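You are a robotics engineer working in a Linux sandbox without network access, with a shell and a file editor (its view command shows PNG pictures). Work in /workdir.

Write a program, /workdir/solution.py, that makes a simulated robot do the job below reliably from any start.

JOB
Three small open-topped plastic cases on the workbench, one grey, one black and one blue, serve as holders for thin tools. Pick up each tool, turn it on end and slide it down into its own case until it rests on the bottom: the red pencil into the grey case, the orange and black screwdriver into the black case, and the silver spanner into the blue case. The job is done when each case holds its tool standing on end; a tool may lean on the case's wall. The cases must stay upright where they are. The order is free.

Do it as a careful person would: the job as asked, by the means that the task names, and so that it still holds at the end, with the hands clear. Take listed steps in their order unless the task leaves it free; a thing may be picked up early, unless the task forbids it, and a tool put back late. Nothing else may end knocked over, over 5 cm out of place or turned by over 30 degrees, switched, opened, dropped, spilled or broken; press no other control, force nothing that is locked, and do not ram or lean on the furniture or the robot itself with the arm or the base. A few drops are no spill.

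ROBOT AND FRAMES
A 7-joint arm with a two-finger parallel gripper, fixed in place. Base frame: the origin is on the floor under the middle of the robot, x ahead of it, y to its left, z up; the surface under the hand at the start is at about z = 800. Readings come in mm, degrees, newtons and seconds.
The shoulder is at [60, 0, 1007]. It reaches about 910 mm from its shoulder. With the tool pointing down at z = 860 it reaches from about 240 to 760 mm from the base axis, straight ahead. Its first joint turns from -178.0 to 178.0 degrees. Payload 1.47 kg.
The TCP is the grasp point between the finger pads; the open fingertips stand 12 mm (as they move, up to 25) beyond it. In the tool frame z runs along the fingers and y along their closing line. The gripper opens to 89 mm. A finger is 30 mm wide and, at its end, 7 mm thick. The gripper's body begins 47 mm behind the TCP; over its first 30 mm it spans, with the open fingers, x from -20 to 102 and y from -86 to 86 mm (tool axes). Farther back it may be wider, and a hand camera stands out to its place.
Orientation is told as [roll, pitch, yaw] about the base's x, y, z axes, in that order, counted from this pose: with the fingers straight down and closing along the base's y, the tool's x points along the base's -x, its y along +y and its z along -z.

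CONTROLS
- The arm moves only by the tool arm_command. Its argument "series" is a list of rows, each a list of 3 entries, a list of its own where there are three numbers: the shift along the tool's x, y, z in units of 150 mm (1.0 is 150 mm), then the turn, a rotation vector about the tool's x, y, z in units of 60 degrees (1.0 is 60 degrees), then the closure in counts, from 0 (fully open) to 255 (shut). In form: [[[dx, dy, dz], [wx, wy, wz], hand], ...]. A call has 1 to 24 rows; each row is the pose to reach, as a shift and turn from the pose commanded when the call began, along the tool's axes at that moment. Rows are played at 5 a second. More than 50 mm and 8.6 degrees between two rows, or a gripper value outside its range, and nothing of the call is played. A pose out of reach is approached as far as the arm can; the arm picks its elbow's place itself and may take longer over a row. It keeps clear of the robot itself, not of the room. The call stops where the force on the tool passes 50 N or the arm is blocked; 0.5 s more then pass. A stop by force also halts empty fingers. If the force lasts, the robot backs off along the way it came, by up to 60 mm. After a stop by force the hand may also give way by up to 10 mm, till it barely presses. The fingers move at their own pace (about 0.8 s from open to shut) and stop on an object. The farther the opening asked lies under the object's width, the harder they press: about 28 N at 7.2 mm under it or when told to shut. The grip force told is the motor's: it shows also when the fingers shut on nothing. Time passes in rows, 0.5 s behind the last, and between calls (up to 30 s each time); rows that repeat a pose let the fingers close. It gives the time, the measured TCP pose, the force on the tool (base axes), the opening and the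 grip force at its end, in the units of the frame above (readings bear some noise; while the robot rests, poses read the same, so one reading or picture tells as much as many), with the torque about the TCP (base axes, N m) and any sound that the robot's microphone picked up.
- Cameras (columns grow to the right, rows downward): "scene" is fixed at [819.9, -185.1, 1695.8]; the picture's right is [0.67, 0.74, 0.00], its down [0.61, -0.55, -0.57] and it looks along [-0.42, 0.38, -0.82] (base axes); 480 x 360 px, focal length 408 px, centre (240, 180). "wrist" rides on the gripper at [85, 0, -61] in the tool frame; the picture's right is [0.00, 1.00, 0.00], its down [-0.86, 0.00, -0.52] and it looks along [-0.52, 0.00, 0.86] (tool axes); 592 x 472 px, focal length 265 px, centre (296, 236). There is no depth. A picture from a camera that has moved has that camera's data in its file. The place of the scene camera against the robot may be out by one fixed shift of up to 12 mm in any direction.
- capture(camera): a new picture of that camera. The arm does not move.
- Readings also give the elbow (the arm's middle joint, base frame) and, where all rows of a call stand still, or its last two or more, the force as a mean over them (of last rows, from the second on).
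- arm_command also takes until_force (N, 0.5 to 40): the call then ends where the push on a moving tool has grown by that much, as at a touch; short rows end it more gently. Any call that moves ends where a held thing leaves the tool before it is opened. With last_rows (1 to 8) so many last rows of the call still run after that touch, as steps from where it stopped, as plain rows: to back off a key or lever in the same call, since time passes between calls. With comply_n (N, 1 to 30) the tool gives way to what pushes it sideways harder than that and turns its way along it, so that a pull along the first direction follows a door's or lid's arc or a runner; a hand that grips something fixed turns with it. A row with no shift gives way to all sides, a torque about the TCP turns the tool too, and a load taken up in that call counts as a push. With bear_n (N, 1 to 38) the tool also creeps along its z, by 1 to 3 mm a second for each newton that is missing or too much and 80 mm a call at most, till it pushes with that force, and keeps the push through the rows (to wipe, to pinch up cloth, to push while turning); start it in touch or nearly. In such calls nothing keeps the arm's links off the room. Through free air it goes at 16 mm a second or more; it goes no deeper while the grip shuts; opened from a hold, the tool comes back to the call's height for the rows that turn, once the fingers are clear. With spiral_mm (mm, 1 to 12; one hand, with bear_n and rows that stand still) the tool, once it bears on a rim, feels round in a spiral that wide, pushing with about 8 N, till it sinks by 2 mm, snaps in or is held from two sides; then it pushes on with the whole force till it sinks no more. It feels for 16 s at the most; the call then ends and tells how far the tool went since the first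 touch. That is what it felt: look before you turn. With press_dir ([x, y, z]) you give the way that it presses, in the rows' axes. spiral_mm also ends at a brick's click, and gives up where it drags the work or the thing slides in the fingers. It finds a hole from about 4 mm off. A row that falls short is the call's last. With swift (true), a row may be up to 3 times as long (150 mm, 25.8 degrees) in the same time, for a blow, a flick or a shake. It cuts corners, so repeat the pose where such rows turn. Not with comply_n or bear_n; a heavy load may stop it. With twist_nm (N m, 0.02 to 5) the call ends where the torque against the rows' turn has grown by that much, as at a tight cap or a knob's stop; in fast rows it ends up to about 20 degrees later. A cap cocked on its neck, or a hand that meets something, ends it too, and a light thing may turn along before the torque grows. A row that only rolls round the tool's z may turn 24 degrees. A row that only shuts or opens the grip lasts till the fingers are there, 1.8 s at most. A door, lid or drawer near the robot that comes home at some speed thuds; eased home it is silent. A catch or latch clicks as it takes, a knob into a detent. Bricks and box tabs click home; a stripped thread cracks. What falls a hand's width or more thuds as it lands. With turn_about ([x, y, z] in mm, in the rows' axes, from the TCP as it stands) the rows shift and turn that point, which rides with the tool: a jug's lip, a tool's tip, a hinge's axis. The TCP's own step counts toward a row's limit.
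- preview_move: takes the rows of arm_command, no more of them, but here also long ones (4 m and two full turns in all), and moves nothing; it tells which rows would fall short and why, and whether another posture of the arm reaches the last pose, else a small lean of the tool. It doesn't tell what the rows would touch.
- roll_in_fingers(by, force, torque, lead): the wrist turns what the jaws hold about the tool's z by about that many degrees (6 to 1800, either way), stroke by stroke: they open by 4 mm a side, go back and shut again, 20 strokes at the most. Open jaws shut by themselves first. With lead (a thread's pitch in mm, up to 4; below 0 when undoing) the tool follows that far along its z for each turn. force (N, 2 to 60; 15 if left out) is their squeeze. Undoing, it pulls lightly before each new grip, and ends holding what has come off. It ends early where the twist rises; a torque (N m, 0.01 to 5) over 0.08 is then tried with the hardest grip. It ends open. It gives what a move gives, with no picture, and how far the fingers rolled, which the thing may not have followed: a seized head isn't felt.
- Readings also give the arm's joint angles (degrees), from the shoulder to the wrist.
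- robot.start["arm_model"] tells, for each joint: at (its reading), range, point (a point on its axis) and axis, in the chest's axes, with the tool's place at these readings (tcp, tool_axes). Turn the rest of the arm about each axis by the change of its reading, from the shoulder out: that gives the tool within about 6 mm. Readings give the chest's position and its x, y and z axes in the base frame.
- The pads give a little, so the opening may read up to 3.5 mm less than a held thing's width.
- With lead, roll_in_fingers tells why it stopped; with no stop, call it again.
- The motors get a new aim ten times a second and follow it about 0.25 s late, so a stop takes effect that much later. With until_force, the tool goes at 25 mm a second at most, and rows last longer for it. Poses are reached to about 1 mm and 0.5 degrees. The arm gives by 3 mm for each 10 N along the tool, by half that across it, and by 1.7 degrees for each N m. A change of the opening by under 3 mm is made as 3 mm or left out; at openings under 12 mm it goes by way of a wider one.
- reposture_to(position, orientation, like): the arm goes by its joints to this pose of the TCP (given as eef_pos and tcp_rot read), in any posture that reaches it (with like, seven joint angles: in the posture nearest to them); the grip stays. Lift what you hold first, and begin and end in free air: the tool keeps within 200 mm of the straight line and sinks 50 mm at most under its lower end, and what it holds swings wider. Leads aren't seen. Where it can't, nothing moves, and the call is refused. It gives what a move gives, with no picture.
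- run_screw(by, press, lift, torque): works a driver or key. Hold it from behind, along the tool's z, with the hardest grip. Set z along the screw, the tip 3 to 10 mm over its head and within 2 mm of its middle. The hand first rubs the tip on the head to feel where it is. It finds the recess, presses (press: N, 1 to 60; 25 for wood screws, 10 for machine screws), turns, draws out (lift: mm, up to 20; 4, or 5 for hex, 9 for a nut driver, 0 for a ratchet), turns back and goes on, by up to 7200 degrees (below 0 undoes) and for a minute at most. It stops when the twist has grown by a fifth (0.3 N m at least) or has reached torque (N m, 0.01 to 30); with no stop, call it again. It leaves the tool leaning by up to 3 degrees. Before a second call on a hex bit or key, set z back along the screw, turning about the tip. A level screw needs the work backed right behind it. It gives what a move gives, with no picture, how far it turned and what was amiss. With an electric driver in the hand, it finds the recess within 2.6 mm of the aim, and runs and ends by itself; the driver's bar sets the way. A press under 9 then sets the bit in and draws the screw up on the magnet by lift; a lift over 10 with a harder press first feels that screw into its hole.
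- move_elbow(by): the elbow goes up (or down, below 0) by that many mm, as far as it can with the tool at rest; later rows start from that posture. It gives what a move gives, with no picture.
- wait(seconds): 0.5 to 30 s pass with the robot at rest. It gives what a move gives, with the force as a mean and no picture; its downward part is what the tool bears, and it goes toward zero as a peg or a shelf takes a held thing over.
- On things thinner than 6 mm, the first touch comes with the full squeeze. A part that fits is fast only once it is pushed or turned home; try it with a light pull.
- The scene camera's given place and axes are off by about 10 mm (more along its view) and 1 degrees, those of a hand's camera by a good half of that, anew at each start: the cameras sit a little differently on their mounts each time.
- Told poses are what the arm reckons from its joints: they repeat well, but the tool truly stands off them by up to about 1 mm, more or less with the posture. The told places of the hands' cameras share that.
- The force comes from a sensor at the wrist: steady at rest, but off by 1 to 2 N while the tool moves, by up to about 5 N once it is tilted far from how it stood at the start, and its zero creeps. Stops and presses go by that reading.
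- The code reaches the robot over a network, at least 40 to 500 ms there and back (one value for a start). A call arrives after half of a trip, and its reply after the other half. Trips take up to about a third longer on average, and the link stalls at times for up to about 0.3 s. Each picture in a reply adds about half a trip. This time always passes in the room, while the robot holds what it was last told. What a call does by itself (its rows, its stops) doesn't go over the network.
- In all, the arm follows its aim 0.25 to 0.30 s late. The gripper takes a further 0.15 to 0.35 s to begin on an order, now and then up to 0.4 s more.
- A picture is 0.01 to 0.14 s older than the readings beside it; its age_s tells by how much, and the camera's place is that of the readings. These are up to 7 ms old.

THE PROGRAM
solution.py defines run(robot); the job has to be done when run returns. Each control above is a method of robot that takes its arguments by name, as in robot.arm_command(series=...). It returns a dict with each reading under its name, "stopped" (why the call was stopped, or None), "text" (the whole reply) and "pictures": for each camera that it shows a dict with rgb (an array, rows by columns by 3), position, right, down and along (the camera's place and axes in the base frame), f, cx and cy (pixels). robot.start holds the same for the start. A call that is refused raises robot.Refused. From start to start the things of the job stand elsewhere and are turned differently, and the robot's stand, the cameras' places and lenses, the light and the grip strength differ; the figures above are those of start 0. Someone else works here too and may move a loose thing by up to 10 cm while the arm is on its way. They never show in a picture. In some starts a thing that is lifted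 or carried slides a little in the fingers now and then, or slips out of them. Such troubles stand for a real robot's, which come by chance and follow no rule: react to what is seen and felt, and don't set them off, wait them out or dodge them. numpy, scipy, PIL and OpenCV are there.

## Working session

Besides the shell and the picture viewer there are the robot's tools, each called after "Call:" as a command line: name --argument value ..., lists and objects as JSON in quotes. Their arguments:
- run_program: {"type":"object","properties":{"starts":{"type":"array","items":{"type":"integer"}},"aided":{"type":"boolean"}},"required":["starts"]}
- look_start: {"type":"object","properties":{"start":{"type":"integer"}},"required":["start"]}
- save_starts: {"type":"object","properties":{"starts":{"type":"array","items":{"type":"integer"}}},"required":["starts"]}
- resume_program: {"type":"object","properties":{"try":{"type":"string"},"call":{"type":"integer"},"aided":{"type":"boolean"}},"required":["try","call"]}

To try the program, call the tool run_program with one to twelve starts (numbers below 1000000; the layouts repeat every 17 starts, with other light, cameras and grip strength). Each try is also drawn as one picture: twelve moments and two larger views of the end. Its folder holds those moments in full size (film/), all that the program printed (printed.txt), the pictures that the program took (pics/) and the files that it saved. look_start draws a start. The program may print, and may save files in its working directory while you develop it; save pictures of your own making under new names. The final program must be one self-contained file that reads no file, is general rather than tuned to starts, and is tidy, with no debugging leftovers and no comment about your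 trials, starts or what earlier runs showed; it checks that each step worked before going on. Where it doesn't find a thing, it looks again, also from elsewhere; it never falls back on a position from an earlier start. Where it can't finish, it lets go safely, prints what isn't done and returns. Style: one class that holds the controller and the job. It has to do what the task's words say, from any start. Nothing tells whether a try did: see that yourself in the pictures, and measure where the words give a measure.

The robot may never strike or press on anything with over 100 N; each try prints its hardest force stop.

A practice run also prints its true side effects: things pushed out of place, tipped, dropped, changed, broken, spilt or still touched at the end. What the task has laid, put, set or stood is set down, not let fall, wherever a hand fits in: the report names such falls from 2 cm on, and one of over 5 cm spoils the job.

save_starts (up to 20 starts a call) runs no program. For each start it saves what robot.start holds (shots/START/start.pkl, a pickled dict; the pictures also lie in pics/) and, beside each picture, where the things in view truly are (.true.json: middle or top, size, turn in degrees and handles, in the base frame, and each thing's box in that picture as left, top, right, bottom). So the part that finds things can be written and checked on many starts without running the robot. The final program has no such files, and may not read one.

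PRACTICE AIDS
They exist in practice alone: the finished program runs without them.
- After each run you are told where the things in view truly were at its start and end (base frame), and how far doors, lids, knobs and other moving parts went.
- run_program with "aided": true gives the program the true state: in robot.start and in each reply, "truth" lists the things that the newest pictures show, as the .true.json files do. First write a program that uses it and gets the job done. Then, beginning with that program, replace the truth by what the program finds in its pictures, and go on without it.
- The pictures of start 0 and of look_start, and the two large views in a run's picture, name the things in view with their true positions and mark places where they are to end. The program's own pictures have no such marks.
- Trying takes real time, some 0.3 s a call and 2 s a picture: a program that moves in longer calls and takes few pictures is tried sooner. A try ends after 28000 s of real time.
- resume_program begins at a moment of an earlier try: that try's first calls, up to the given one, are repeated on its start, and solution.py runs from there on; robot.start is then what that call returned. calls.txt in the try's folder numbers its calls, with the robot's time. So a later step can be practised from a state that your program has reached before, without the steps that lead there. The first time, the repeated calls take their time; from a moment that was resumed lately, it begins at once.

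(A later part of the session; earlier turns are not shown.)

```bash
cd /workdir; cat dev/p1c_tools.py
```

```text
# ---------------------------------------------------------------- finding the tools

def tool_pattern(name, cell):
    """The tool's colours as seen from above, with a margin of bench round it."""
    tool, fine = TOOLS[name], cell / 3
    half = np.ceil(np.array([tool["width"] / 2 + 10, tool["length"] / 2 + 12]) / cell).astype(int)
    side, along = np.meshgrid(*(fine * np.arange(-3 * h - 1, 3 * h + 2) for h in half), indexing="ij")
    layers = np.zeros((*side.shape, len(tool["pattern"])), np.float32)
    for layer, bands in enumerate(tool["pattern"].values()):
        for start, end, first, last, value in bands:
            layers[(along >= start) & (along <= end)
                   & (np.abs(side) <= np.interp(along, (start, end), (first, last))), layer] = value
    layers = cv2.GaussianBlur(layers, (0, 0), 2.0)[1::3, 1::3]
    return layers - layers.mean((0, 1))


def laid_out(views, colours, points):
    """Colour maps of several views on a level grid of points; nearer and steeper views count more."""
    total, weights = 0, 1e-9
    for view in views:
        pixels, _ = project(view, points)
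        offset = view["place"] - points
        weight = sample(view["bench"], pixels) * (offset[..., 2] * 300 / (offset ** 2).sum(-1)) ** 2
        total = total + np.dstack([sample(view["colours"][c], pixels) for c in colours]) * weight[..., None]
        weights = weights + weight[..., None]
    return np.float32(total / weights)


def match_tool(name, views, centre, radius, cell, yaws):
    """For each yaw, the place within the radius of a centre at which the tool's pattern fits best."""
    pattern = tool_pattern(name, cell)
    window, count = pattern.shape[:2], int(radius / cell)
    half = count + window[1] // 2 + window[0] // 2
    points = grid(np.subtract(centre, half * cell), cell, (2 * half + 1,) * 2, BENCH + TOOLS[name]["axis_z"])
    image = laid_out(views, TOOLS[name]["pattern"], points)
    image = cv2.morphologyEx(image, cv2.MORPH_TOPHAT, np.ones((int(40 / cell) | 1,) * 2))
    offsets = cell * np.arange(-count, count + 1)
    near = np.hypot(offsets, offsets[:, None]) <= radius
    rows, columns = (2 * count + side for side in window)
    fits = []
    for yaw in yaws:
        axes = heading(np.array([yaw, yaw + 90.0]))[:, :2].T
        mapping = np.column_stack([axes, half - axes @ [columns // 2, rows // 2]])
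        turned = cv2.warpAffine(image, mapping, (columns, rows), flags=cv2.INTER_LINEAR | cv2.WARP_INVERSE_MAP)
        spread = cv2.blur(turned ** 2, window[::-1]) - cv2.blur(turned, window[::-1]) ** 2
        spread = spread[window[0] // 2:-(window[0] // 2), window[1] // 2:-(window[1] // 2)].sum(-1)
        wanted = (pattern ** 2).sum(-1).mean()
        scores = cv2.matchTemplate(turned, pattern, cv2.TM_CCORR) * near
        scores /= np.prod(window) * np.sqrt(wanted * (spread + 0.08 * wanted))
        row, column = np.unravel_index(np.argmax(scores), scores.shape)
        fits.append((np.array([*(centre + axes @ offsets[[column, row]]), yaw]), scores[row, column]))
    return best_first(fits)


def find_tool(name, views, cases, centre, radius):
    """Likely places of a tool on the bench within the radius of a centre, with scores, best first."""
    for view in views:
        hide_cases(view, cases)
    rough, fits = match_tool(name, views, np.asarray(centre), radius, 3, np.arange(0, 360, 5)), []
    for _ in range(4):
        place = rough[0][0]
        fits.append(match_tool(name, views, place[:2], 12, 1, place[2] + np.arange(-4, 4.1, 0.8))[0])
        rough = [fit for fit in rough if abs(wrap(fit[0][2] - place[2])) > 25]
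    return best_first(fits)


def hide_cases(view, cases):
    """Mark the pixels in which the bench is hidden by the hand or by a case."""
    view["bench"] = view["open"].copy()
    for name, place in cases.items():
        corners = [(*corner, BENCH + z) for corner in footprint(place, np.add(CASES[name][:2], 4))
                   for z in (0, CASES[name][2])]
        pixels, depths = project(view, np.array(corners))
        if depths.min() > 10:
            cv2.fillConvexPoly(view["bench"], cv2.convexHull(np.int32(np.round(pixels))), 0)


# ---------------------------------------------------------------- outlines of the tools

def tool_outline(name, eye):
    """Short pieces of the tool's edges as seen from the eye, and their weights.

    Coordinates are the tool's own: along it, across it, and up from its axis.
    """
    def sides(*stations, up=0):
        along, radius = np.array(stations, float).T
        run = np.linspace(along[0], along[-1], 10)
        return [np.column_stack([run, sign * np.interp(run, along, radius), np.full(10, up)]) for sign in (-1, 1)]

    def arc(centre, radius, towards, reach):
        angles = np.radians(np.linspace(-reach, reach, 9))[:, None]
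        return [centre + radius * (np.cos(angles) * towards + np.sin(angles) * [0, 1, 0])]

    def band(along, radius, reach=45):
        return arc([along, 0, 0], radius, UP, reach)

    def cap(along, radius, sign):
        square = np.cross([0, sign, 0], eye - [along, 0, 0])
        return arc([along, 0, 0], radius, square / np.linalg.norm(square), 70)

    def flat(along, radius, up, sign, reach=80):
        return arc([along, 0, up], radius, np.array([sign, 0, 0]), reach)

    if name == "pencil":
        parts = [(1, sides((-76, 3.6), (73, 3.7))), (1, cap(-83, 3.4, -1)), (0.7, band(-76, 3.4)),
                 (0.7, band(-62, 3.4)), (0.7, band(73, 3.4)), (0.7, sides((74, 3.4), (86, 0.9))),
                 (0.5, cap(86, 1, 1))]
    elif name == "screwdriver":
        parts = [(1, sides((-84, 16), (-50, 16), (-25, 12))), (1, sides((2, 3), (96, 3))),
                 (1, cap(-87, 16, -1)), (1, band(-84, 15.5)), (1, band(-24, 12, 30)), (0.5, cap(-11, 12.5, 1)),
                 (0.7, band(87, 3)), (0.7, cap(99, 2.3, 1))]
    else:
        parts = [(1, sides((-64, 6.3), (-50, 5.5), (20, 6), (45, 6.6), (58, 8), up=0)),
                 (1, flat(-76.5, 10.5, 3, -1)), (0.5, flat(-76.5, 10.5, 3, 1)),
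                 (0.7, flat(-76.5, 7, 3, -1)), (0.7, flat(-76.5, 7, 3, 1)),
                 (1, flat(73, 14.5, 1, -1)), (1, sides((73, 14.5), (78, 13.6), (82, 11.4), (85, 8), up=1)),
                 (1, flat(74.5, 7, 1, -1)), (0.5, sides((73, 6.8), (83, 6.8), up=1))]
    pieces = [(np.stack([curve[:-1], curve[1:]], 1), weight / len(curves))
              for weight, curves in parts for curve in curves]
    weights = np.concatenate([np.full(len(piece), weight / len(piece)) for piece, weight in pieces])
    return np.concatenate([piece for piece, _ in pieces]), weights / weights.sum()


def outline_score(view, level, outline, middles, frames):
    """How well a tool's outline shows for each of its poses."""
    pieces, weights = outline
    points = middles[:, None] + pieces.reshape(-1, 3) @ frames.transpose(0, 2, 1)
    pixels, _ = project(view, points)
    first, second = pixels[:, ::2], pixels[:, 1::2]
    return edge_match(view["edges"][level], (first + second) / 2, second - first) @ weights


def best_pose(score, candidates, steps):
    """Refine the best of the candidates, first on blurred edges and then on sharp ones."""
    scores = np.concatenate([score(part, 0) for part in np.array_split(candidates, len(candidates) // 4000 + 1)])
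    starts = []
    while len(starts) < 18:
        starts.append(candidates[np.argmax(scores)])
        scores[(np.abs(candidates - starts[-1]) < 3 * np.array(steps)).all(1)] = -9
    return best_first(climb(lambda poses: score(poses, 1), start, steps, 8) for start in starts)[0]


def trace_tool(name, view, place):
    """Place near the given one at which the outline of a tool on the bench shows best, and how well."""
    tool = TOOLS[name]

    def poses(places):
        middles = np.column_stack([places[:, :2], np.full(len(places), BENCH + tool["axis_z"])])
        return middles, turn(places[:, 2:] * UP) @ turn([0, tool["dip"], 0])

    middle, frame = (a[0] for a in poses(place[None]))
    outline = tool_outline(name, (view["place"] - middle) @ frame)
    moves = lattice((12, 2), (9, 1.5), (6, 1.5)) @ turn(place[2] * UP).T
    return best_pose(lambda places, level: outline_score(view, level, outline, *poses(places)),
                     place + moves, (1.2, 1.2, 0.8))


# ---------------------------------------------------------------- a tool in the hand
# Its seat is (along, out, sideways, droop): how far it sits towards its upper end from the
# grip's place, its distance beyond the TCP, its offset along the closing line, and the angle
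# by which its foot has swung away from the palm.

def ways_to_grip(name):
    """The tool's grips, with the fingers straight down or tilted a little along the tool."""
    return [dict(grip, tilt=tilt, skew=0, cost=grip["cost"] + abs(tilt) - tilt / 5)
            for grip in TOOLS[name]["grips"] for tilt in (0, -15, 15)]


def ways_to_hold(name):
    """The tool's holds, with the hand either way round, tilted along the tool or turned askew to it."""
    return [dict(at=at, width=width, down=down, tilt=tilt, skew=skew,
                 cost=abs(at - TOOLS[name]["balance"]) / 30 + (tilt / 14) ** 2 + abs(skew) / 3)
            for (at, width), down, tilt, skew in itertools.product(
                TOOLS[name]["holds"], (-1, 1), (0, -15, 15, -30, 30, -42, 42), (0, -25, 25))]


def first_seat(name, grip):
    """Seat of a tool that has just been taken from the bench."""
    tool, tilt = TOOLS[name], np.radians(grip["tilt"])
    height = tool["axis_z"] - grip["at"] * np.sin(np.radians(tool["dip"]))
    out = FINGER_REACH + FINGER_WIDTH / 2 * abs(np.tan(tilt)) + (1 - height) / np.cos(tilt)
    return np.array([0, out, 0, tool["dip"] * grip["down"] - grip["tilt"]])


def held_poses(grip, seats):
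    """Middle and own axes of a tool in the hand's frame for each seat."""
    along, out, sideways, droop = seats.T
    axes = np.column_stack([np.cos(np.radians(droop)), 0 * droop, -np.sin(np.radians(droop))])
    middles = np.column_stack([0 * along, sideways, out]) + axes * (along + grip["at"] * grip["down"])[:, None]
    heads, ups = -grip["down"] * axes, np.cross([0, 1, 0], axes)
    return middles, np.stack([heads, np.cross(ups, heads), ups], -1)


def held_ends(name, grip, seat):
    """Foot and upper end of a held tool in the hand's frame."""
    middle, frame = (a[0] for a in held_poses(grip, seat[None]))
    half = frame[:, 0] * grip["down"] * TOOLS[name]["length"] / 2
    return middle + half, middle - half


def collar_score(view, middles, frames):
    """How well the screwdriver's orange collar and the dark rubber behind it show for each pose."""
    marks = np.array([(-5, 0, 11), (-11, 0, 12.5), (-16, 0, 12), (-21, 0, 12),
                      (-28, 0, 12.5), (-36, 0, 14), (-48, 0, 16), (-62, 0, 16)])
    neutral = sample(view["colours"]["neutral"], project(view, middles[:, None] + marks @ frames.transpose(0, 2, 1))[0])
    return neutral[:, 4:].mean(1) - neutral[:, :4].mean(1)


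def trace_held(name, grip, view, expected, droops):
    """Seat at which a held tool's outline shows best in a view in the hand's frame, and how well."""
    middle, frame = (a[0] for a in held_poses(grip, expected[None]))
    outline = tool_outline(name, (view["place"] - middle) @ frame)

    def score(seats, level):
        change = np.abs(seats - expected)
        change[:, 1] = np.maximum(change[:, 1] - 0.3 * change[:, 3], 0)
        poses = held_poses(grip, seats)
        collar = collar_score(view, *poses) if name == "screwdriver" else 0
        return outline_score(view, level, outline, *poses) + 0.2 * collar - change @ [0.002, 0.025, 0.005, 0.002]

    seats = lattice((26, 2), (9, 3), (1, 1), (np.ptp(droops) / 2, 1.2)) + [*expected[:2], 0, np.mean(droops)]
    return best_pose(score, seats, (0.8, 1, 0.5, 0.7))
```

```bash
cd /workdir; cat dev/p2_arm.py
```

```text
# ---------------------------------------------------------------- the robot and its job

def require(condition, otherwise):
    if not condition:
        raise RuntimeError(otherwise)


class ToolSorter:
    """Controller of the arm and the job that it does."""

    def __init__(self, robot):
        self.robot = robot
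        self.state = robot.start
        self.setbacks = (RuntimeError, LookupError, robot.Refused)
        self.random = np.random.default_rng(0)
        model, chest = robot.start["arm_model"], np.array(robot.start["chest position"])
        self.home = np.array(model["at"])
        self.limits = np.array(model["range"])
        self.pivots = np.array(model["point"]) + chest
        self.axes = np.array(model["axis"])
        self.axes /= np.linalg.norm(self.axes, axis=1, keepdims=True)
        self.home_tcp = np.array(model["tcp"]) + chest
        self.home_frame = np.array(model["tool_axes"]).T
        self.shoulder = self.pivots[1]
        self.opening = FULL_OPENING
        self.cases = {}
        self.tools = {}
        self.filled = set()
        self.held = None
        self.room = None
        self.patch = np.zeros((0, 2))
        self.empty_case = None
        self.scene_places = {}
        self.mount_error = np.zeros(6)
        self.scene_shift = np.zeros(3)
        self.first_view = self.wrist_view(robot.start["pictures"]["wrist"])
        self.mount_place = (self.first_view["place"] - self.position) @ self.frame
        self.mount_frame = self.frame.T @ self.first_view["axes"]
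        scene = make_view(robot.start["pictures"]["scene"])
        self.outward = bearing(back_project(scene, scene["centre"], BENCH) - self.shoulder)
        self.middle = (self.shoulder + 550 * heading(self.outward))[:2]
        self.survey_room()

    # ------------------------------------------------------------ readings and plain moves

    @property
    def position(self):
        return np.array(self.state["eef_pos"])

    @property
    def frame(self):
        return Rotation.from_euler("xyz", self.state["tcp_rot"], degrees=True).as_matrix() @ HAND_DOWN

    @property
    def joints(self):
        return np.array(self.state["joint angles"])

    @property
    def spread(self):
        return self.state["gripper_width"]

    def move(self, position, frame=None, step=30.0, **options):
        """Move the TCP on a straight line; False if the move was stopped or fell short."""
        frame = self.frame if frame is None else frame
        closure = int(round(255 * (1 - self.opening / FULL_OPENING)))
        while True:
            shift = self.frame.T @ (position - self.position)
            spin = Rotation.from_matrix(self.frame.T @ frame).as_rotvec(degrees=True)
            count = int(max(np.linalg.norm(shift) / step, np.linalg.norm(spin) / 7)) + 1
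            shares = np.minimum(np.arange(1, min(count + 1, 24) + 1) / count, 1)
            rows = [[(shift * k / 150).tolist(), (spin * k / 60).tolist(), closure] for k in shares]
            self.state = self.robot.arm_command(series=rows, **options)
            self.check_grip()
            if self.state["stopped"] or "out of reach" in self.state["text"]:
                return False
            if shares[-1] == 1:
                return True

    def set_fingers(self, opening):
        self.opening = opening
        row = [[0, 0, 0], [0, 0, 0], int(round(255 * (1 - opening / FULL_OPENING)))]
        self.state = self.robot.arm_command(series=[row] * 3)

    def hop(self, posture):
        """Go by the joints to a nearby posture; False if the robot refuses or is stopped."""
        tcp, frame = (a[0] for a in self.forward(posture)[:2])
        with warnings.catch_warnings():
            warnings.simplefilter("ignore")
            angles = Rotation.from_matrix(frame @ HAND_DOWN).as_euler("xyz", degrees=True)
        try:
            self.state = self.robot.reposture_to(position=tcp.tolist(), orientation=angles.tolist(),
                                                 like=posture.tolist())
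        except self.robot.Refused:
            return False
        self.check_grip()
        return not self.state["stopped"]

    def gripping(self):
        return self.held is not None and self.spread > 2.5

    def check_grip(self):
        require(self.held is None or self.gripping(), "it slipped out of the fingers")

    # ------------------------------------------------------------ kinematics

    def forward(self, postures):
        """TCP, tool axes, joint pivots and joint axes for each posture."""
        angles = np.radians(np.atleast_2d(postures) - self.home)
        rotation, shift = np.tile(np.eye(3), (len(angles), 1, 1)), np.zeros((len(angles), 3))
        pivots, axes = [], []
        for angle, pivot, axis in zip(angles.T, self.pivots, self.axes):
            pivots.append(rotation @ pivot + shift)
            axes.append(rotation @ axis)
            cross, angle = np.cross(np.eye(3), axis), angle[:, None, None]
            rotation = rotation @ (np.eye(3) + np.sin(angle) * cross + (1 - np.cos(angle)) * (cross @ cross))
            shift = pivots[-1] - rotation @ pivot
        return (rotation @ self.home_tcp + shift, rotation @ self.home_frame,
                np.stack(pivots, 1), np.stack(axes, 1))

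    def inverse(self, positions, frames, seeds, rounds=25):
        """Postures near the seeds that reach the poses, and which of them do."""
        postures = np.array(np.atleast_2d(seeds), float)
        for _ in range(rounds):
            tcp, frame, pivots, axes = self.forward(postures)
            twist = Rotation.from_matrix(frames @ frame.transpose(0, 2, 1)).as_rotvec()
            error = np.hstack([(positions - tcp) / 300, twist])
            jacobian = np.concatenate([np.cross(axes, tcp[:, None] - pivots) / 300, axes], 2)
            normal = jacobian.transpose(0, 2, 1) @ jacobian + 1e-3 * np.eye(6)
            change = np.degrees(jacobian @ np.linalg.solve(normal, error[..., None]))[..., 0]
            change /= np.maximum(1, np.abs(change).max(1, keepdims=True) / 30)
            postures = np.clip(postures + change, self.limits[:, 0] + 3, self.limits[:, 1] - 3)
        return postures, np.linalg.norm(error, axis=1) < 3e-3

    def postures_for(self, positions, frames, tries):
        """Elbow-up postures for a list of poses, with the index of the pose that each reaches."""
        index = np.repeat(np.arange(len(positions)), tries)
        positions, frames = np.array(positions)[index], np.array(frames)[index]
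        wrists = positions - frames[:, :, 2] * 247 - self.shoulder
        seeds = self.random.uniform([-25, -10, -35, 60, -140, 40, -160], [25, 45, 35, 130, 140, 100, 160],
                                    (len(index), 7))
        seeds[:, 0] += bearing(wrists.T) - 0.7 * seeds[:, 2]
        seeds[:, 4] *= np.clip(1.2 + frames[:, 2, 2], 0, 1)
        postures, reached = self.inverse(positions, frames, seeds)
        reached &= (postures[:, 5] > 10) & (np.abs(postures[:, 2]) < 95) & (np.abs(postures[:, 0]) < 150)
        return postures[reached], index[reached]

    def awkwardness(self, postures):
        """Cost of postures near a joint's end, a straight elbow or wrist, or with a low elbow."""
        margin = np.minimum(postures - self.limits[:, 0], self.limits[:, 1] - postures)
        margin[:, 3] = np.minimum(margin[:, 3] + 12, postures[:, 3] - 22)
        margin[:, 5] = np.minimum(margin[:, 5], postures[:, 5])
        elbow = self.forward(postures)[2][:, 3]
        margin[:, 1] = np.minimum(margin[:, 1], postures[:, 1] + 55)
        return (4 * shortfall(margin, 28).sum(1) + (postures[:, 2] / 110) ** 2
                + shortfall(elbow[:, 2] - self.shoulder[2], 120))

    # ------------------------------------------------------------ keeping clear

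    def obstacles(self, without=(), filled=None):
        """Known things as boxes (place, size, top); a filled case counts with its tool."""
        filled = self.filled if filled is None else filled
        boxes = []
        for name, tool in TOOLS.items():
            case = tool["case"]
            if case in self.cases and case not in without:
                size = np.array(CASES[case])
                boxes.append((self.cases[case], size, BENCH + size[2]))
                if name in filled:
                    boxes.append((self.cases[case], size + 0.3 * tool["length"],
                                  BENCH + CASE_FLOOR + tool["length"]))
            if name in self.tools and name not in filled and name not in without:
                boxes.append((self.tools[name], (tool["length"], tool["width"]), BENCH + tool["height"]))
        return boxes

    def held_spheres(self):
        if self.held is None:
            return np.zeros((0, 4))
        return np.column_stack([np.linspace(*held_ends(*self.held), 8),
                                np.full(8, TOOLS[self.held[0]]["width"] / 2 + 5)])

    def clearances(self, postures, boxes, opening, carrying=True):
        """Least gap of each posture to the boxes, the bench and the robot, and to unknown ground."""
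        tcp, frame, pivots, axes = self.forward(postures)
        fingers = finger_spheres(opening)
        local = np.vstack([fingers, HAND_SPHERES] + [self.held_spheres()] * carrying)
        forearm = pivots[:, 4, None] - axes[:, 4, None] * np.arange(0, 343, 85)[:, None]
        centres = np.concatenate([tcp[:, None] + local[:, :3] @ frame.transpose(0, 2, 1),
                                  forearm, pivots[:, 3, None]], 1)
        radii = np.concatenate([local[:, 3], [62] * 5, [85]])
        gaps = np.linalg.norm(centres[..., :2] - MAST, axis=-1) - 35
        for box in boxes:
            gaps = np.minimum(gaps, box_distance(centres, *box))
        beyond_fingers, hand = slice(len(fingers), None), slice(0, len(local) + 1)
        gaps[:, beyond_fingers] = np.minimum(gaps[:, beyond_fingers], centres[:, beyond_fingers, 2] - BENCH)
        trunk = box_distance(centres[:, hand], (*self.shoulder[:2], 0), (0, 0), self.shoulder[2]) - 85
        gaps[:, hand] = np.minimum(gaps[:, hand], trunk)
        return (gaps - radii).min(1), (self.free_ground(centres) - radii).min(1)

    def free_ground(self, points):
        """Level distance of points from ground that is not known to be free of tall things."""
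        cells = (points[..., :2] - MAP_ORIGIN) / MAP_CELL
        low = ndimage.map_coordinates(self.room, [cells[..., 1], cells[..., 0]], order=1, mode="nearest")
        high = np.minimum(points[..., 2] - BENCH + 280, 600)
        return np.maximum(low, high - np.linalg.norm(points[..., :2] - self.shoulder[:2], axis=-1))

    def survey_room(self):
        """Note the patch of bench on which the things stand, and the free ground from there to the robot."""
        things = [footprint(place, size) for place, size, _ in self.obstacles(filled=())]
        if things:
            self.patch = cv2.convexHull(np.float32(np.vstack([self.patch, *things])))[:, 0]
        corners = [self.shoulder[:2] + 390 * heading(np.arange(0.0, 360, 20))[:, :2]]
        corners += [footprint(place, np.add(size[:2], 60)) for place, size, _ in self.obstacles(filled=())]
        corners.append(self.home_tcp[:2] + 130 * heading(np.arange(0.0, 360, 45))[:, :2])
        outline = cv2.convexHull(np.int32((np.vstack(corners) - MAP_ORIGIN) / MAP_CELL))
        free = cv2.fillConvexPoly(np.zeros(MAP_SHAPE, np.uint8), outline, 1) > 0
        self.room = MAP_CELL * (ndimage.distance_transform_edt(free) - ndimage.distance_transform_edt(~free))

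    def risk(self, postures, boxes, opening, wanted, carrying=True, least=2):
        """Cost of postures that come nearer than wanted to anything."""
        gap, ground = self.clearances(postures, boxes, opening, carrying)
        return 8 * shortfall(gap, wanted) + BLOCKED * (gap < least) + np.minimum(3 * shortfall(ground + 10, 40), 100)

    def route(self, goal):
        """Cheapest way by the joints to the goal, straight or over one stop; with its cost."""
        start, boxes = self.joints, self.obstacles()
        stops = (start + goal) / 2 + self.random.normal(size=(150, 7)) * [15, 15, 10, 15, 25, 20, 45]
        stops[:75] += (goal - start) * self.random.uniform(-0.5, 0.5, (75, 7))
        stops[::2, 1] -= 15
        stops[0] = (start + goal) / 2
        stops = np.clip(stops, self.limits[:, 0] + 8, self.limits[:, 1] - 8)
        stops[1:, 5] = np.maximum(stops[1:, 5], 20)
        share = np.linspace(0, 1, 14)[:, None, None]
        paths = np.concatenate([start + (stops - start) * share, stops + (goal - stops) * share[1:]])
        least = min(2, self.clearances(start, boxes, self.spread)[0][0] - 2)
        risks = self.risk(paths.reshape(-1, 7), boxes, self.spread, 60, least=least).reshape(len(paths), -1)

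        costs = risks.mean(0) * 3 + risks.max(0) + np.abs(np.diff(paths, axis=0)).max(2).sum(0) / 200
        if self.held:
            tcp = self.forward(paths.reshape(-1, 7))[0].reshape(len(paths), -1, 3)
            costs += self.drop_cost(tcp).mean(0)
        costs[0] -= 0.3
        best = np.argmin(costs)
        return ([goal] if best == 0 else [stops[best], goal]), costs[best]

    def drop_cost(self, points):
        """Cost of carrying a tool high, or away from the part of the bench where the things stand."""
        return ((np.maximum(outline_distance(points, self.patch) + 60, 0) / 80) ** 2
                + (np.maximum(points[..., 2] - BENCH - 250, 0) / 120) ** 2)

    def travel(self, goal):
        """Take the arm to a posture through free air; False if it did not get there."""
        for _ in range(3):
            stops, cost = self.route(goal)
            if cost < BLOCKED and all(self.follow(stop) for stop in stops):
                return True
        return False

    def follow(self, goal):
        """Go straight by the joints, in hops short enough for the robot to take as they are."""
        start = self.joints
        count = int((np.abs(goal - start) / [50, 40, 50, 40, 50, 40, 100]).max()) + 1
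        for posture in np.linspace(start, goal, count + 1)[1:]:
            if not self.hop(posture) or np.abs(self.joints - posture).max() > 25:
                return False
        return True

    def rise(self, height):
        """Lift the hand straight up by this much, or by as much of it as the arm does easily."""
        heights = np.linspace(height, 0, 9)
        postures, reached = self.inverse(self.position + heights[:, None] * UP, self.frame, [self.joints] * 9, 10)
        easy = self.awkwardness(postures) < self.awkwardness(self.joints[None])[0] + 2
        return self.move(self.position + UP * heights[np.argmax(reached & easy)], step=20)

    # ------------------------------------------------------------ planning

    def tool_gap(self, name, places, boxes):
        """Least gap to the boxes of a tool that lies at each place."""
        points = tool_axis(name, places)
        gaps = [box_distance(points, *box).min(-1) for box in boxes]
        return np.min(gaps + [np.full(points.shape[:-2], 300)], 0) - TOOLS[name]["width"] / 2

    def grip_pose(self, name, grip, place, seat):
        """Pose of the hand with a tool that lies at this place, its camera towards the end that stays up."""
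        frame = hand_frame(place[2] + grip["skew"] + 90 * (1 + grip["down"]),
                           TOOLS[name]["dip"] * grip["down"] - seat[3])
        point = np.array([*place[:2], BENCH + TOOLS[name]["axis_z"]])
        point += grip["at"] * (heading(place[2]) - UP * np.sin(np.radians(TOOLS[name]["dip"])))
        middle, axes = (a[0] for a in held_poses(grip, seat[None]))
        return point - frame @ (middle + grip["at"] * axes[:, 0]), frame

    def plan_reach(self, pose, opening, boxes, tries):
        """Best posture from which the hand comes straight down to a pose on the bench, and its cost."""
        low, _ = self.postures_for([pose[0]], [pose[1]], tries)
        if not len(low):
            return None, 2 * BLOCKED
        high, reached = self.inverse(pose[0] + UP * HOVER, pose[1], low, 8)
        costs = (self.awkwardness(low) + self.awkwardness(high) + BLOCKED * ~reached
                 + np.maximum(*(self.risk(q, boxes, opening, 25, False, 4) for q in (low, high)))
                 + np.abs(high - self.joints).max(1) / 1000)
        return high[np.argmin(costs)], costs.min()

    def plan_pick(self, name, grips, filled=None, further=lambda grip: 0):
        """Cheapest of these ways to take a tool from the bench, counting the further cost of each."""
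        place, boxes = self.tools[name], self.obstacles([name], filled)
        best = dict(cost=BLOCKED)
        for grip in sorted(grips, key=lambda grip: grip["cost"]):
            if grip["cost"] >= best["cost"]:
                break
            turned = place + (heading(place[2]) - heading(place[2] + grip["skew"])) * grip["at"] + UP * grip["skew"]
            if grip["skew"] and self.tool_gap(name, turned, boxes) < 5:
                continue
            opening = grip["width"] + 22 + FINGER_WIDTH * abs(np.tan(np.radians(grip["skew"])))
            pose = self.grip_pose(name, grip, place, first_seat(name, grip))
            posture, cost = self.plan_reach(pose, opening, boxes, 30)
            cost += grip["cost"]
            if cost < best["cost"]:
                cost += further(grip)
            if cost < best["cost"]:
                best = dict(grip=grip, opening=opening, posture=posture, cost=cost)
        return best

    def plan_lay_down(self):
        """A free place among the things for the held tool, and a posture over it."""
        name, grip, seat = self.held
        boxes = self.obstacles([name])
        places = [*self.patch.mean(0), 0] + lattice((240, 30), (240, 30), (165, 15))
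        points = tool_axis(name, places)
        costs = (12 * shortfall(self.tool_gap(name, places, [box for box in boxes if box[2] > BENCH + 50]), 130)
                 + 12 * shortfall(self.tool_gap(name, places, boxes), 45)
                 + (np.maximum(outline_distance(points, self.patch).max(1) + 10, 0) / 25) ** 2
                 + (np.maximum(np.linalg.norm(points[..., :2] - self.shoulder[:2], axis=-1).max(1) - 640, 0) / 25) ** 2
                 + np.linalg.norm(places[:, :2] - self.position[:2], axis=1) / 300
                 + np.abs(wrap(places[:, 2] + 90 * (1 + grip["down"]) - bearing(self.frame[:, 1]) - 90)) / 90)
        plans = []
        for index in np.argsort(costs)[:60:4]:
            posture, cost = self.plan_reach(self.grip_pose(name, grip, places[index], seat), self.spread + 22, boxes, 20)
            plans.append(dict(place=places[index], posture=posture, cost=cost + costs[index]))
        return min(plans, key=lambda plan: plan["cost"])

    def upright_pose(self, name, grip, seat, azimuth, height):
        """Pose of the hand that holds a tool upright, its foot at this height in the middle of its case."""
        frame = hand_frame(azimuth, 90 - seat[3])
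        foot = np.array([*self.cases[TOOLS[name]["case"]][:2], BENCH + height])
        return foot - frame @ held_ends(name, grip, seat)[0], frame

    def play(self, name, grip, azimuth):
        """How far an upright tool can move from the middle of its case along each of the case's axes."""
        case = TOOLS[name]["case"]
        flat, radius = grip["section"]
        spans = flat * np.abs(heading(azimuth + 90 - self.cases[case][2])[:2]) + radius
        return np.array(CASES[case][:2]) / 2 - CASE_WALL - spans

    def resting_pose(self, name, grip, seat, azimuth):
        """Pose of the hand with the tool on its case's floor, leaning into the corner away from the hand."""
        case = TOOLS[name]["case"]
        axes = heading(self.cases[case][2] + np.array([0, 90]))
        axes *= np.where(axes @ heading(azimuth) < 0, -1, 1)[:, None]
        reach = np.maximum(self.play(name, grip, azimuth) - 2, 0)
        slant = np.minimum(np.radians(LEAN) * CASES[case][2] / np.sqrt(2), 2 * reach)
        position, frame = self.upright_pose(name, grip, seat, azimuth, CASE_FLOOR)
        foot = held_ends(name, grip, seat)[0]
        leaning = turn(np.degrees(np.cross(UP, slant @ axes) / CASES[case][2])) @ frame
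        return position + (reach - slant) @ axes + (frame - leaning) @ foot, leaning

    def plan_insertion(self, name, grip, seat, filled=None):
        """Best side from which to lower a held tool into its case."""
        case = TOOLS[name]["case"]
        boxes = self.obstacles([name, case], filled)
        sides = np.arange(-75, 76, 7.5)
        azimuths = bearing(self.cases[case][:2] - self.shoulder[:2]) + sides
        resting = [self.resting_pose(name, grip, seat, a) for a in azimuths]
        low, index = self.postures_for(*zip(*resting), 16)
        if not len(low):
            return dict(cost=BLOCKED)
        positions, frames = (np.array(part)[index] for part in zip(*resting))
        back, leaves = self.inverse(positions - RETREAT * heading(azimuths[index]), frames, low, 8)
        over = [self.upright_pose(name, grip, seat, a, CASES[case][2] + ABOVE_RIM) for a in azimuths]
        high, rises = self.inverse(*(np.array(part)[index] for part in zip(*over)), low, 8)
        play = np.array([self.play(name, grip, a).min() for a in azimuths])
        costs = (self.awkwardness(low) + self.awkwardness(high) + BLOCKED * ~(rises & leaves)
                 + 6 * shortfall(play[index], 14) + (sides[index] / 90) ** 2
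                 + np.max([self.risk(q, boxes, grip["width"] + 35, 35, False) for q in (low, high, back)], 0))
        costs += np.abs(high - self.joints).max(1) / 1000
        best = np.argmin(costs)
        return dict(azimuth=azimuths[index[best]], posture=high[best], cost=costs[best])

    def plan_tool(self, name, filled=None):
        """The pick that is cheapest together with the insertion that follows it."""
        return self.plan_pick(name, ways_to_grip(name), filled,
                              lambda grip: self.plan_insertion(name, grip, first_seat(name, grip), filled)["cost"])

    def next_tool(self, names):
        """The tool to begin with so that filled cases are least in the way of the others."""
        @functools.lru_cache(None)
        def cost(name, before):
            return self.plan_tool(name, self.filled | before)["cost"]

        unknown = [name for name in names if name not in self.tools or TOOLS[name]["case"] not in self.cases]
        if unknown or len(names) == 1:
            return (unknown or names)[0]
        return min(itertools.permutations(names),
                   key=lambda order: sum(cost(n, frozenset(order[:i])) * 0.95 ** i for i, n in enumerate(order)))[0]

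    def plan_view(self, target, unlike):
        """Postures, best first, from which the wrist camera sees the target from a new side."""
        outward = bearing(target - self.shoulder)
        poses, costs = [], []
        for side, slant, distance, roll in itertools.product(
                (-50, -25, 0, 25, 50), (8, 22, 36, 50), (260, 320, 400), (0, 180, 90, -90)):
            sight = heading(outward + side) * np.sin(np.radians(slant)) - UP * np.cos(np.radians(slant))
            right = heading(outward + side - 90)
            camera = np.column_stack([right, np.cross(sight, right), sight]) @ turn([0, 0, roll])
            frame = camera @ turn([-24 if self.held else -12, 0, 0]) @ self.mount_frame.T
            poses.append((target - sight * distance - frame @ self.mount_place, frame))
            sameness = sum(shortfall(np.linalg.norm(sight - (target - eye) / np.linalg.norm(target - eye)), 0.6)
                           for eye in unlike)
            costs.append((slant / 45) ** 2 + distance / 250 + 4 * sameness)
        postures, index = self.postures_for(*zip(*poses), 3)
        if not len(postures):
            return []
        tcp = self.forward(postures)[0]
        costs = (np.array(costs)[index] + self.awkwardness(postures) + 5 * shortfall(tcp[:, 2] - BENCH, 200)
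                 + self.risk(postures, self.obstacles(filled=TOOLS), self.spread, 70)
                 + np.abs(postures - self.joints).max(1) / 150)
        if self.held:
            costs += self.drop_cost(tcp)
        order = np.argsort(costs)[:30:6]
        return postures[order[costs[order] < BLOCKED]]
```

```bash
cd /workdir; cat dev/p4_job.py; cat dev/wrap.py
```

```text
    # ------------------------------------------------------------ looking

    def wrist_view(self, picture=None):
        """A view of the wrist camera, by default a new one."""
        picture = picture or self.robot.capture(camera="wrist")["pictures"]["wrist"]
        view = remounted(make_view(picture), self.mount_error)
        view["hand"] = (self.position, self.frame, self.spread)
        hide_hand(view)
        return view

    def scene_view(self):
        view = make_view(self.robot.capture(camera="scene")["pictures"]["scene"])
        return studied(dict(view, place=view["place"] + self.scene_shift))

    def look_at(self, target, unlike):
        """Go where the wrist camera has the target close before it; its view, or None if out of reach."""
        for posture in self.plan_view(target, [view["place"] for view in unlike]):
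            if self.travel(posture):
                return dict(studied(self.wrist_view()), posture=posture)
        return None

    def sweep(self, stations):
        """Views of the bench from stations high round the robot."""
        views = []
        for angle, radius, height, roll, tilt in stations:
            azimuth = self.outward + angle
            position = np.array([*self.shoulder[:2], BENCH + height]) + radius * heading(azimuth)
            postures, _ = self.postures_for([position], [hand_frame(azimuth + roll, tilt)], 30)
            if len(postures):
                costs = (self.awkwardness(postures) + np.abs(postures - self.joints).max(1) / 300
                         + self.risk(postures, self.obstacles(), self.spread, 60))
                if self.travel(postures[np.argmin(costs)]):
                    views.append(self.wrist_view())
        return views

    def survey(self):
        """Calibrate the wrist camera on a sweep over the bench and find the things in its views."""
        self.set_fingers(FULL_OPENING)
        views = [self.first_view]
        for stations in SWEEPS:
            views += self.sweep(stations)
            error, agreeing = calibrate(views) if len(views) > 3 else (None, 0)
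            if agreeing > 300:
                break
        require(agreeing > 50, "the wrist camera could not be calibrated")
        self.mount_error = error
        views = [remounted(view, error) for view in views]
        for view in views:
            hide_hand(view)
        views = [studied(view) for view in views]
        for name in CASES:
            place, score = find_case(name, views, self.middle, 650)[0]
            if score > CASE_SEEN + 0.05:
                self.cases[name] = place
        for name in TOOLS:
            place, score = find_tool(name, views, self.cases, self.middle, 650)[0]
            if score > PATTERN_SEEN:
                self.tools[name] = place
        self.align_scene_camera()
        self.survey_room()

    def align_scene_camera(self):
        """Shift the scene camera so that it shows the cases where the wrist camera found them."""
        scene = self.scene_view()
        fits = {name: find_case(name, [scene], place[:2], 60)[0] for name, place in self.cases.items()}
        seen = {name: place * [1, 1, 0] for name, (place, score) in fits.items() if score > CASE_SEEN}
        if seen:
            self.scene_shift = np.median([self.cases[name] * [1, 1, 0] - seen[name] for name in seen], 0)
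            self.scene_places = {name: place + self.scene_shift for name, place in seen.items()}

    def hints(self, known, find):
        """Spots worth a close look: the known one, then what the scene camera and new sweeps suggest."""
        if known is not None:
            yield known[:2]
        for stations in (None, *SWEEPS):
            views = [studied(view) for view in self.sweep(stations)] if stations else [self.scene_view()]
            spots = [place[:2] for place, score in (find(views) if views else [])
                     if score > HINT and np.linalg.norm(place[:2] - self.shoulder[:2]) < 950]
            yield from spots[:1]

    def seek_case(self, name):
        """Measure the place of a case from close by; return the view that showed it."""
        for spot in self.hints(self.cases.get(name), lambda views: find_case(name, views, self.middle, 650)):
            views = []
            while len(views) < 2 and (view := self.look_at(np.array([*spot, BENCH + CASES[name][2]]), views)):
                views.append(view)
                place, score = find_case(name, [view], spot, 130)[0]
                if score > CASE_SEEN:
                    self.cases[name] = place
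                    self.survey_room()
                    return view
        raise RuntimeError(f"the {name} case was not found")

    def seek_tool(self, name):
        """Measure the place of a tool on the bench from close by."""
        for spot in self.hints(self.tools.get(name),
                               lambda views: find_tool(name, views, self.cases, self.middle, 650)):
            views = []
            while len(views) < 2 and (view := self.look_at(np.array([*spot, BENCH]), views)):
                views.append(view)
                fits = [(*trace_tool(name, view, place), score)
                        for place, score in find_tool(name, views, self.cases, spot, 190) if score > HINT]
                if not fits:
                    continue
                place, sharpness, score = max(fits, key=lambda fit: fit[1] + 2 * fit[2])
                central = len(views) > 1 or np.linalg.norm(place[:2] - spot) < 60
                if central and score > PATTERN_SEEN and sharpness > TOOLS[name]["outline"]:
                    self.tools[name] = place
                    self.survey_room()
                    return
                if sharpness > TOOLS[name]["outline"] or score > PATTERN_SEEN:
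                    spot = place[:2]
        self.tools.pop(name, None)
        raise LookupError("it was not found on the bench")

    def see_seat(self, droops=(-15, 45)):
        """Measure how the held tool sits in the fingers; return how far its foot is from where it was."""
        name, grip, seat = self.held
        view = self.wrist_view()
        view = studied(dict(view, place=(view["place"] - self.position) @ self.frame,
                            axes=self.frame.T @ view["axes"], open=np.ones_like(view["open"])))
        seen, score = trace_held(name, grip, view, seat, np.subtract(droops, grip["tilt"]))
        require(score > SEAT_SEEN, "it does not sit in the fingers as it should")
        self.held = (name, grip, seen)
        return np.linalg.norm(held_ends(name, grip, seen)[0] - held_ends(name, grip, seat)[0])

    def case_has_moved(self, name):
        """Whether the scene camera shows the case away from where it last showed it."""
        last = self.scene_places.get(name, self.cases[name])
        place, score = find_case(name, [self.scene_view()], last[:2], 130)[0]
        if score < CASE_SEEN + 0.15:
            return False
        self.scene_places[name] = place
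        return np.linalg.norm(place[:2] - last[:2]) > 20

    def stands_in_case(self, name):
        """Look into the tool's case again from where it was seen empty, and note whether it is filled now."""
        case = TOOLS[name]["case"]
        before, stood = self.empty_case
        self.filled.add(name)
        require(self.travel(before["posture"]), "its case could not be looked into")
        after = studied(self.wrist_view())
        place, score = find_case(case, [after], self.cases[case][:2], 60)[0]
        if score > CASE_SEEN:
            self.cases[case] = place
        else:
            self.seek_case(case)
        if change_in_case(case, (before, after), (stood, self.cases[case])) < LENGTH_SEEN * TOOLS[name]["width"]:
            self.filled.remove(name)
        return name in self.filled

    # ------------------------------------------------------------ the job

    def pick(self, name, plan):
        """Close the fingers on a tool on the bench as planned."""
        if plan["cost"] >= BLOCKED:
            raise LookupError("no way to take it was found")
        grip, planned = plan["grip"], self.tools[name]
        self.set_fingers(max(plan["opening"], 50))
        require(self.travel(plan["posture"]), "the hand did not get over it")
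        for _ in range(4):
            place, sharpness = trace_tool(name, studied(self.wrist_view()), self.tools[name])
            require(sharpness > 0.8 * TOOLS[name]["outline"] and np.abs(place - planned).max() < 12,
                    "it is no longer where it lay")
            change, self.tools[name] = place - self.tools[name], place
            if np.abs(change).max() < 3:
                break
            self.state = self.robot.wait(seconds=1)
        seat = first_seat(name, grip)
        position, frame = self.grip_pose(name, grip, place, seat)
        stroke = (finger_tip(grip["width"]) - finger_tip(plan["opening"])) * np.cos(np.radians(grip["tilt"]))
        self.set_fingers(plan["opening"])
        require(self.move(position + 45 * UP, frame, step=15)
                and self.move(position + 8 * UP, frame, step=4, until_force=5), "the way down to it was blocked")
        self.move(position - (stroke + 9) * UP, frame, step=1.5, until_force=2.5)
        require(abs(self.position[2] + stroke + 1.5 - position[2]) < 4.5, "the fingers did not reach the bench")
        self.move(self.position + (stroke + 0.7) * UP, frame)
        self.set_fingers(0)
        require(abs(self.spread - grip["width"]) < 2 + 0.12 * grip["width"], "the fingers missed it")
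        self.held = (name, dict(grip, skew=0), seat)
        del self.tools[name]

    def lay_down(self):
        """Lay the held tool down at a free place."""
        name, grip, seat = self.held
        plan = self.plan_lay_down()
        require(plan["cost"] < BLOCKED, "there is no free place for it")
        position, frame = self.grip_pose(name, grip, plan["place"], seat)
        over = self.inverse(position + LIFT * UP, frame, plan["posture"], 8)[0][0]
        require(self.travel(over) and self.move(position + 60 * UP, frame, step=15), "it was not brought to a free place")
        self.move(position - 10 * UP, frame, step=3, until_force=5)
        self.release()
        self.tools[name] = plan["place"]

    def release(self):
        """Open the fingers and bring the hand up from among the things."""
        self.held = None
        self.set_fingers(min(self.spread + 20, FULL_OPENING))
        self.rise(np.clip(BENCH + 200 - self.position[2], 20, 160))
        self.set_fingers(FULL_OPENING)

    def line_up(self):
        """Bring the held tool upright over the middle of its case; return the hand's azimuth."""
        case = TOOLS[self.held[0]]["case"]
        for _ in range(4):
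            droop = self.held[2][3]
            plan = self.plan_insertion(*self.held)
            require(plan["cost"] < BLOCKED, "there is no room at its case")
            require(self.travel(plan["posture"]), "it was not brought to its case")
            for _ in range(3):
                require(self.move(*self.upright_pose(*self.held, plan["azimuth"], CASES[case][2] + ABOVE_RIM), step=15),
                        "it was not brought over its case")
                steady = self.see_seat() < 8
                if steady or abs(self.held[2][3] - droop) > 10:
                    break
            if self.case_has_moved(case):
                self.seek_case(case)
            elif steady:
                return plan["azimuth"]
        raise RuntimeError("it does not stay put in the fingers")

    def lower(self, position, frame, step=4):
        """Move down gently; False if something was touched on the way."""
        return self.move(position, frame, step=step, until_force=2)

    def foot_height(self):
        return (self.position + self.frame @ held_ends(*self.held)[0])[2] - BENCH

    def insert(self, azimuth):
        """Slide the tool down until it touches the bottom; if it meets anything else, draw it out again."""
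        rim = CASES[TOOLS[self.held[0]]["case"]][2]
        position, frame = self.resting_pose(*self.held, azimuth)
        if self.lower(*self.upright_pose(*self.held, azimuth, rim - 30)) and self.lower(position + 25 * UP, frame):
            if not self.lower(position - 12 * UP, frame, step=2) and self.foot_height() < CASE_FLOOR + 18:
                return True
        self.move(*self.upright_pose(*self.held, azimuth, self.foot_height() + 10), step=8)
        self.move(*self.upright_pose(*self.held, azimuth, rim + ABOVE_RIM), step=12)
        return False

    def let_go(self, azimuth):
        """Leave the tool standing and take the hand away from it, backwards and then up."""
        name, grip, _ = self.held
        self.held = None
        self.filled.add(name)
        self.move(self.position + 1.2 * UP)
        self.set_fingers(grip["width"] + 35)
        self.move(self.position - RETREAT * heading(azimuth) + 5 * UP, step=10)
        self.move(self.position - 25 * heading(azimuth) + 80 * UP, step=15)
        self.set_fingers(FULL_OPENING)

    def stow(self, name):
        """Put one tool into its case, first shifting it to a free place if it cannot be gripped where it lies."""
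        case = TOOLS[name]["case"]
        self.empty_case = (self.seek_case(case), self.cases[case])
        self.seek_tool(name)
        plan = self.plan_tool(name)
        if plan["cost"] >= BLOCKED:
            self.pick(name, self.plan_pick(name, ways_to_hold(name)))
            self.rise(LIFT)
            self.lay_down()
            self.seek_tool(name)
            plan = self.plan_tool(name)
        self.pick(name, plan)
        require(self.see_seat((-8, 8)) < 16, "it was gripped at the wrong place")
        self.rise(LIFT)
        self.see_seat()
        for _ in range(3):
            azimuth = self.line_up()
            if self.insert(azimuth):
                self.let_go(azimuth)
                require(self.stands_in_case(name), "it does not stand in its case")
                return
            self.see_seat()
            self.seek_case(case)
        raise RuntimeError("it does not go into its case")

    def recover(self, name):
        """Free the hand after a setback, and note where to look for a tool that has left it."""
        if self.gripping() and self.position[2] > BENCH + 60:
            with contextlib.suppress(*self.setbacks):
                self.lay_down()
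                return
        if self.gripping():
            with contextlib.suppress(*self.setbacks):
                self.lower(self.position * [1, 1, 0] + (BENCH + FINGER_REACH) * UP, self.frame)
        held, spot, case = self.held, self.position[:2], self.cases.get(TOOLS[name]["case"])
        self.release()
        if held:
            self.tools[name] = np.array([*spot, 0])
            if np.linalg.norm(spot - case[:2]) < 120:
                with contextlib.suppress(*self.setbacks):
                    self.stands_in_case(name)

    def attempt(self, name):
        """Stow one tool, beginning anew after each setback unless it is lost or out of reach."""
        for _ in range(ATTEMPTS):
            try:
                self.stow(name)
            except self.setbacks as setback:
                print(f"Setback with the {name}: {setback}.")
                self.recover(name)
                if isinstance(setback, LookupError):
                    return
            if name in self.filled:
                return

    def work(self):
        """Stow the tools, the handiest first, come back to those that gave trouble, and tell how the job stands."""
        try:
            self.survey()
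            for _ in range(ROUNDS):
                waiting = [name for name in TOOLS if name not in self.filled]
                while waiting:
                    name = self.next_tool(waiting)
                    waiting.remove(name)
                    self.attempt(name)
        except self.setbacks as setback:
            print(f"Stopping: {setback}.")
        for name, tool in TOOLS.items():
            print(f"The {name} {'stands' if name in self.filled else 'is NOT'} in the {tool['case']} case.")


# ---- development wrapper
import pickle as _pk, time as _tm, sys as _sys
_NAMES={'pencil':'pencil','cross screwdriver':'screwdriver','spanner':'spanner','rivet case':'grey','drill bit case':'black','driver bit case':'blue'}
_out=open('dev.txt','w');_S=[None]
def print(*a,**k):
    import builtins;builtins.print(*a,file=_out,flush=True)
class _Spy:
    def __init__(s,r):
        s.r=r;s.Refused=r.Refused;s.log=[];s.truth={};s.last=r.start;s.job=None;s.n=0
        s.start=r.start;s.note('start',{},r.start)
    def note(s,name,k,o):
        if 'eef_pos' in o: s.last={a:b for a,b in o.items() if a not in('pictures','truth')}
        tr={_NAMES[t['name']]:t for t in (o.get('truth') or []) if t['name'] in _NAMES} if o.get('pictures') else {}
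        s.truth.update(tr)
        f=_sys._getframe(2);st=[]
        while f: st.append(f.f_code.co_name);f=f.f_back
        j=s.job
        s.log.append(dict(n=s.n,call=name,args={a:b for a,b in k.items() if a!='series'},stack=st[:st.index('run')] if 'run' in st else st,state=s.last,pictures=o.get('pictures'),truth=tr,
                          held=j and j.held,stopped=o.get('stopped'),cpu=_tm.process_time(),err=j and j.mount_error,cases=j and dict(j.cases),tools=j and dict(j.tools),filled=j and set(j.filled)))
        if o.get('stopped') and 'as was asked' not in o['stopped'] or 'out of reach' in o['text'] or 'sound' in o['text']:
            print('   !',s.n,name,s.last['time'],st[1:4],[l[:150] for l in o['text'].split('\n') if 'stop' in l or 'reach' in l or 'sound' in l])
    def __getattr__(s,name):
        def call(**k):
            try: o=getattr(s.r,name)(**k)
            except s.Refused as e: print('   ! refused',name,str(e)[:150],np.array(k.get('like',0)));raise
            s.n+=1;s.note(name,k,o);return o
        return call
def _trace(fn,show):
    def g(*a,**k):
        r=fn(*a,**k);print('  ',_S[0].n,_sys._getframe(1).f_code.co_name,fn.__name__,show(a,r));return r
    return g
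def _off(a,r):
    if isinstance(r,list): r=r[0]
    t=_S[0].truth.get(a[0])
    if r[0] is None: return a[0]+' none'
    if not t: return '%s %s %.2f'%(a[0],r[0],r[1])
    d=r[0]-[*t['centre'][:2],t['yaw']];d[2]=wrap(d[2],360 if a[0] in TOOLS else 90 if a[0]=='black' else 180)
    return '%s err %s %.2f'%(a[0],d,r[1])
def _held(a,r):
    t=_S[0].log[-1]['truth'].get(a[0]);j=_S[0].job
    e=held_poses(a[1],r[0][None])[0][0]-j.frame.T@(t['centre']-j.position) if t else ''
    return '%s %d seat %s %.2f err %s tilt %s w %s'%(a[0],a[1]['at'],r[0],r[1],e,t and t['tilt'],j.spread)
find_case=_trace(find_case,_off);find_tool=_trace(find_tool,_off);trace_tool=_trace(trace_tool,_off);trace_held=_trace(trace_held,_held)
calibrate=_trace(calibrate,lambda a,r:(len(a[0]),r))
def _show(a,r):
    n=[n for n in TOOLS if TOOLS[n]['case']==a[0]][0];t=_S[0].truth.get(n);return '%s %.0f'%(n,r)+(' tilt %s z %s'%(t['tilt'],t['foot_top_z']) if t else '')
change_in_case=_trace(change_in_case,_show)
_pick=ToolSorter.pick
def pick(s,name,plan):
    g=plan.get('grip')
    if not g or g['tilt'] or g['skew'] or 'section' not in g: print('   PICK',_S[0].n,name,g and {k:g[k] for k in ('at','down','tilt','skew')},round(plan['cost'],1))
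    _pick(s,name,plan)
ToolSorter.pick=pick
ToolSorter.foot_height=_trace(ToolSorter.foot_height,lambda a,r:round(r,1))
def run(robot):
    np.set_printoptions(precision=1,suppress=True,linewidth=170)
    spy=_S[0]=_Spy(robot)
    try:
        spy.job=ToolSorter(spy);spy.job.work()
    except BaseException:
        import traceback;print(traceback.format_exc());raise
    finally:
        print('time',spy.last['time'],'calls',spy.n,'cpu',_tm.process_time())
        for e in spy.log:
            for p in (e['pictures'] or {}).values(): p['rgb']=np.asarray(p['rgb'])
        _pk.dump(spy.log,open('log.pkl','wb'))
```

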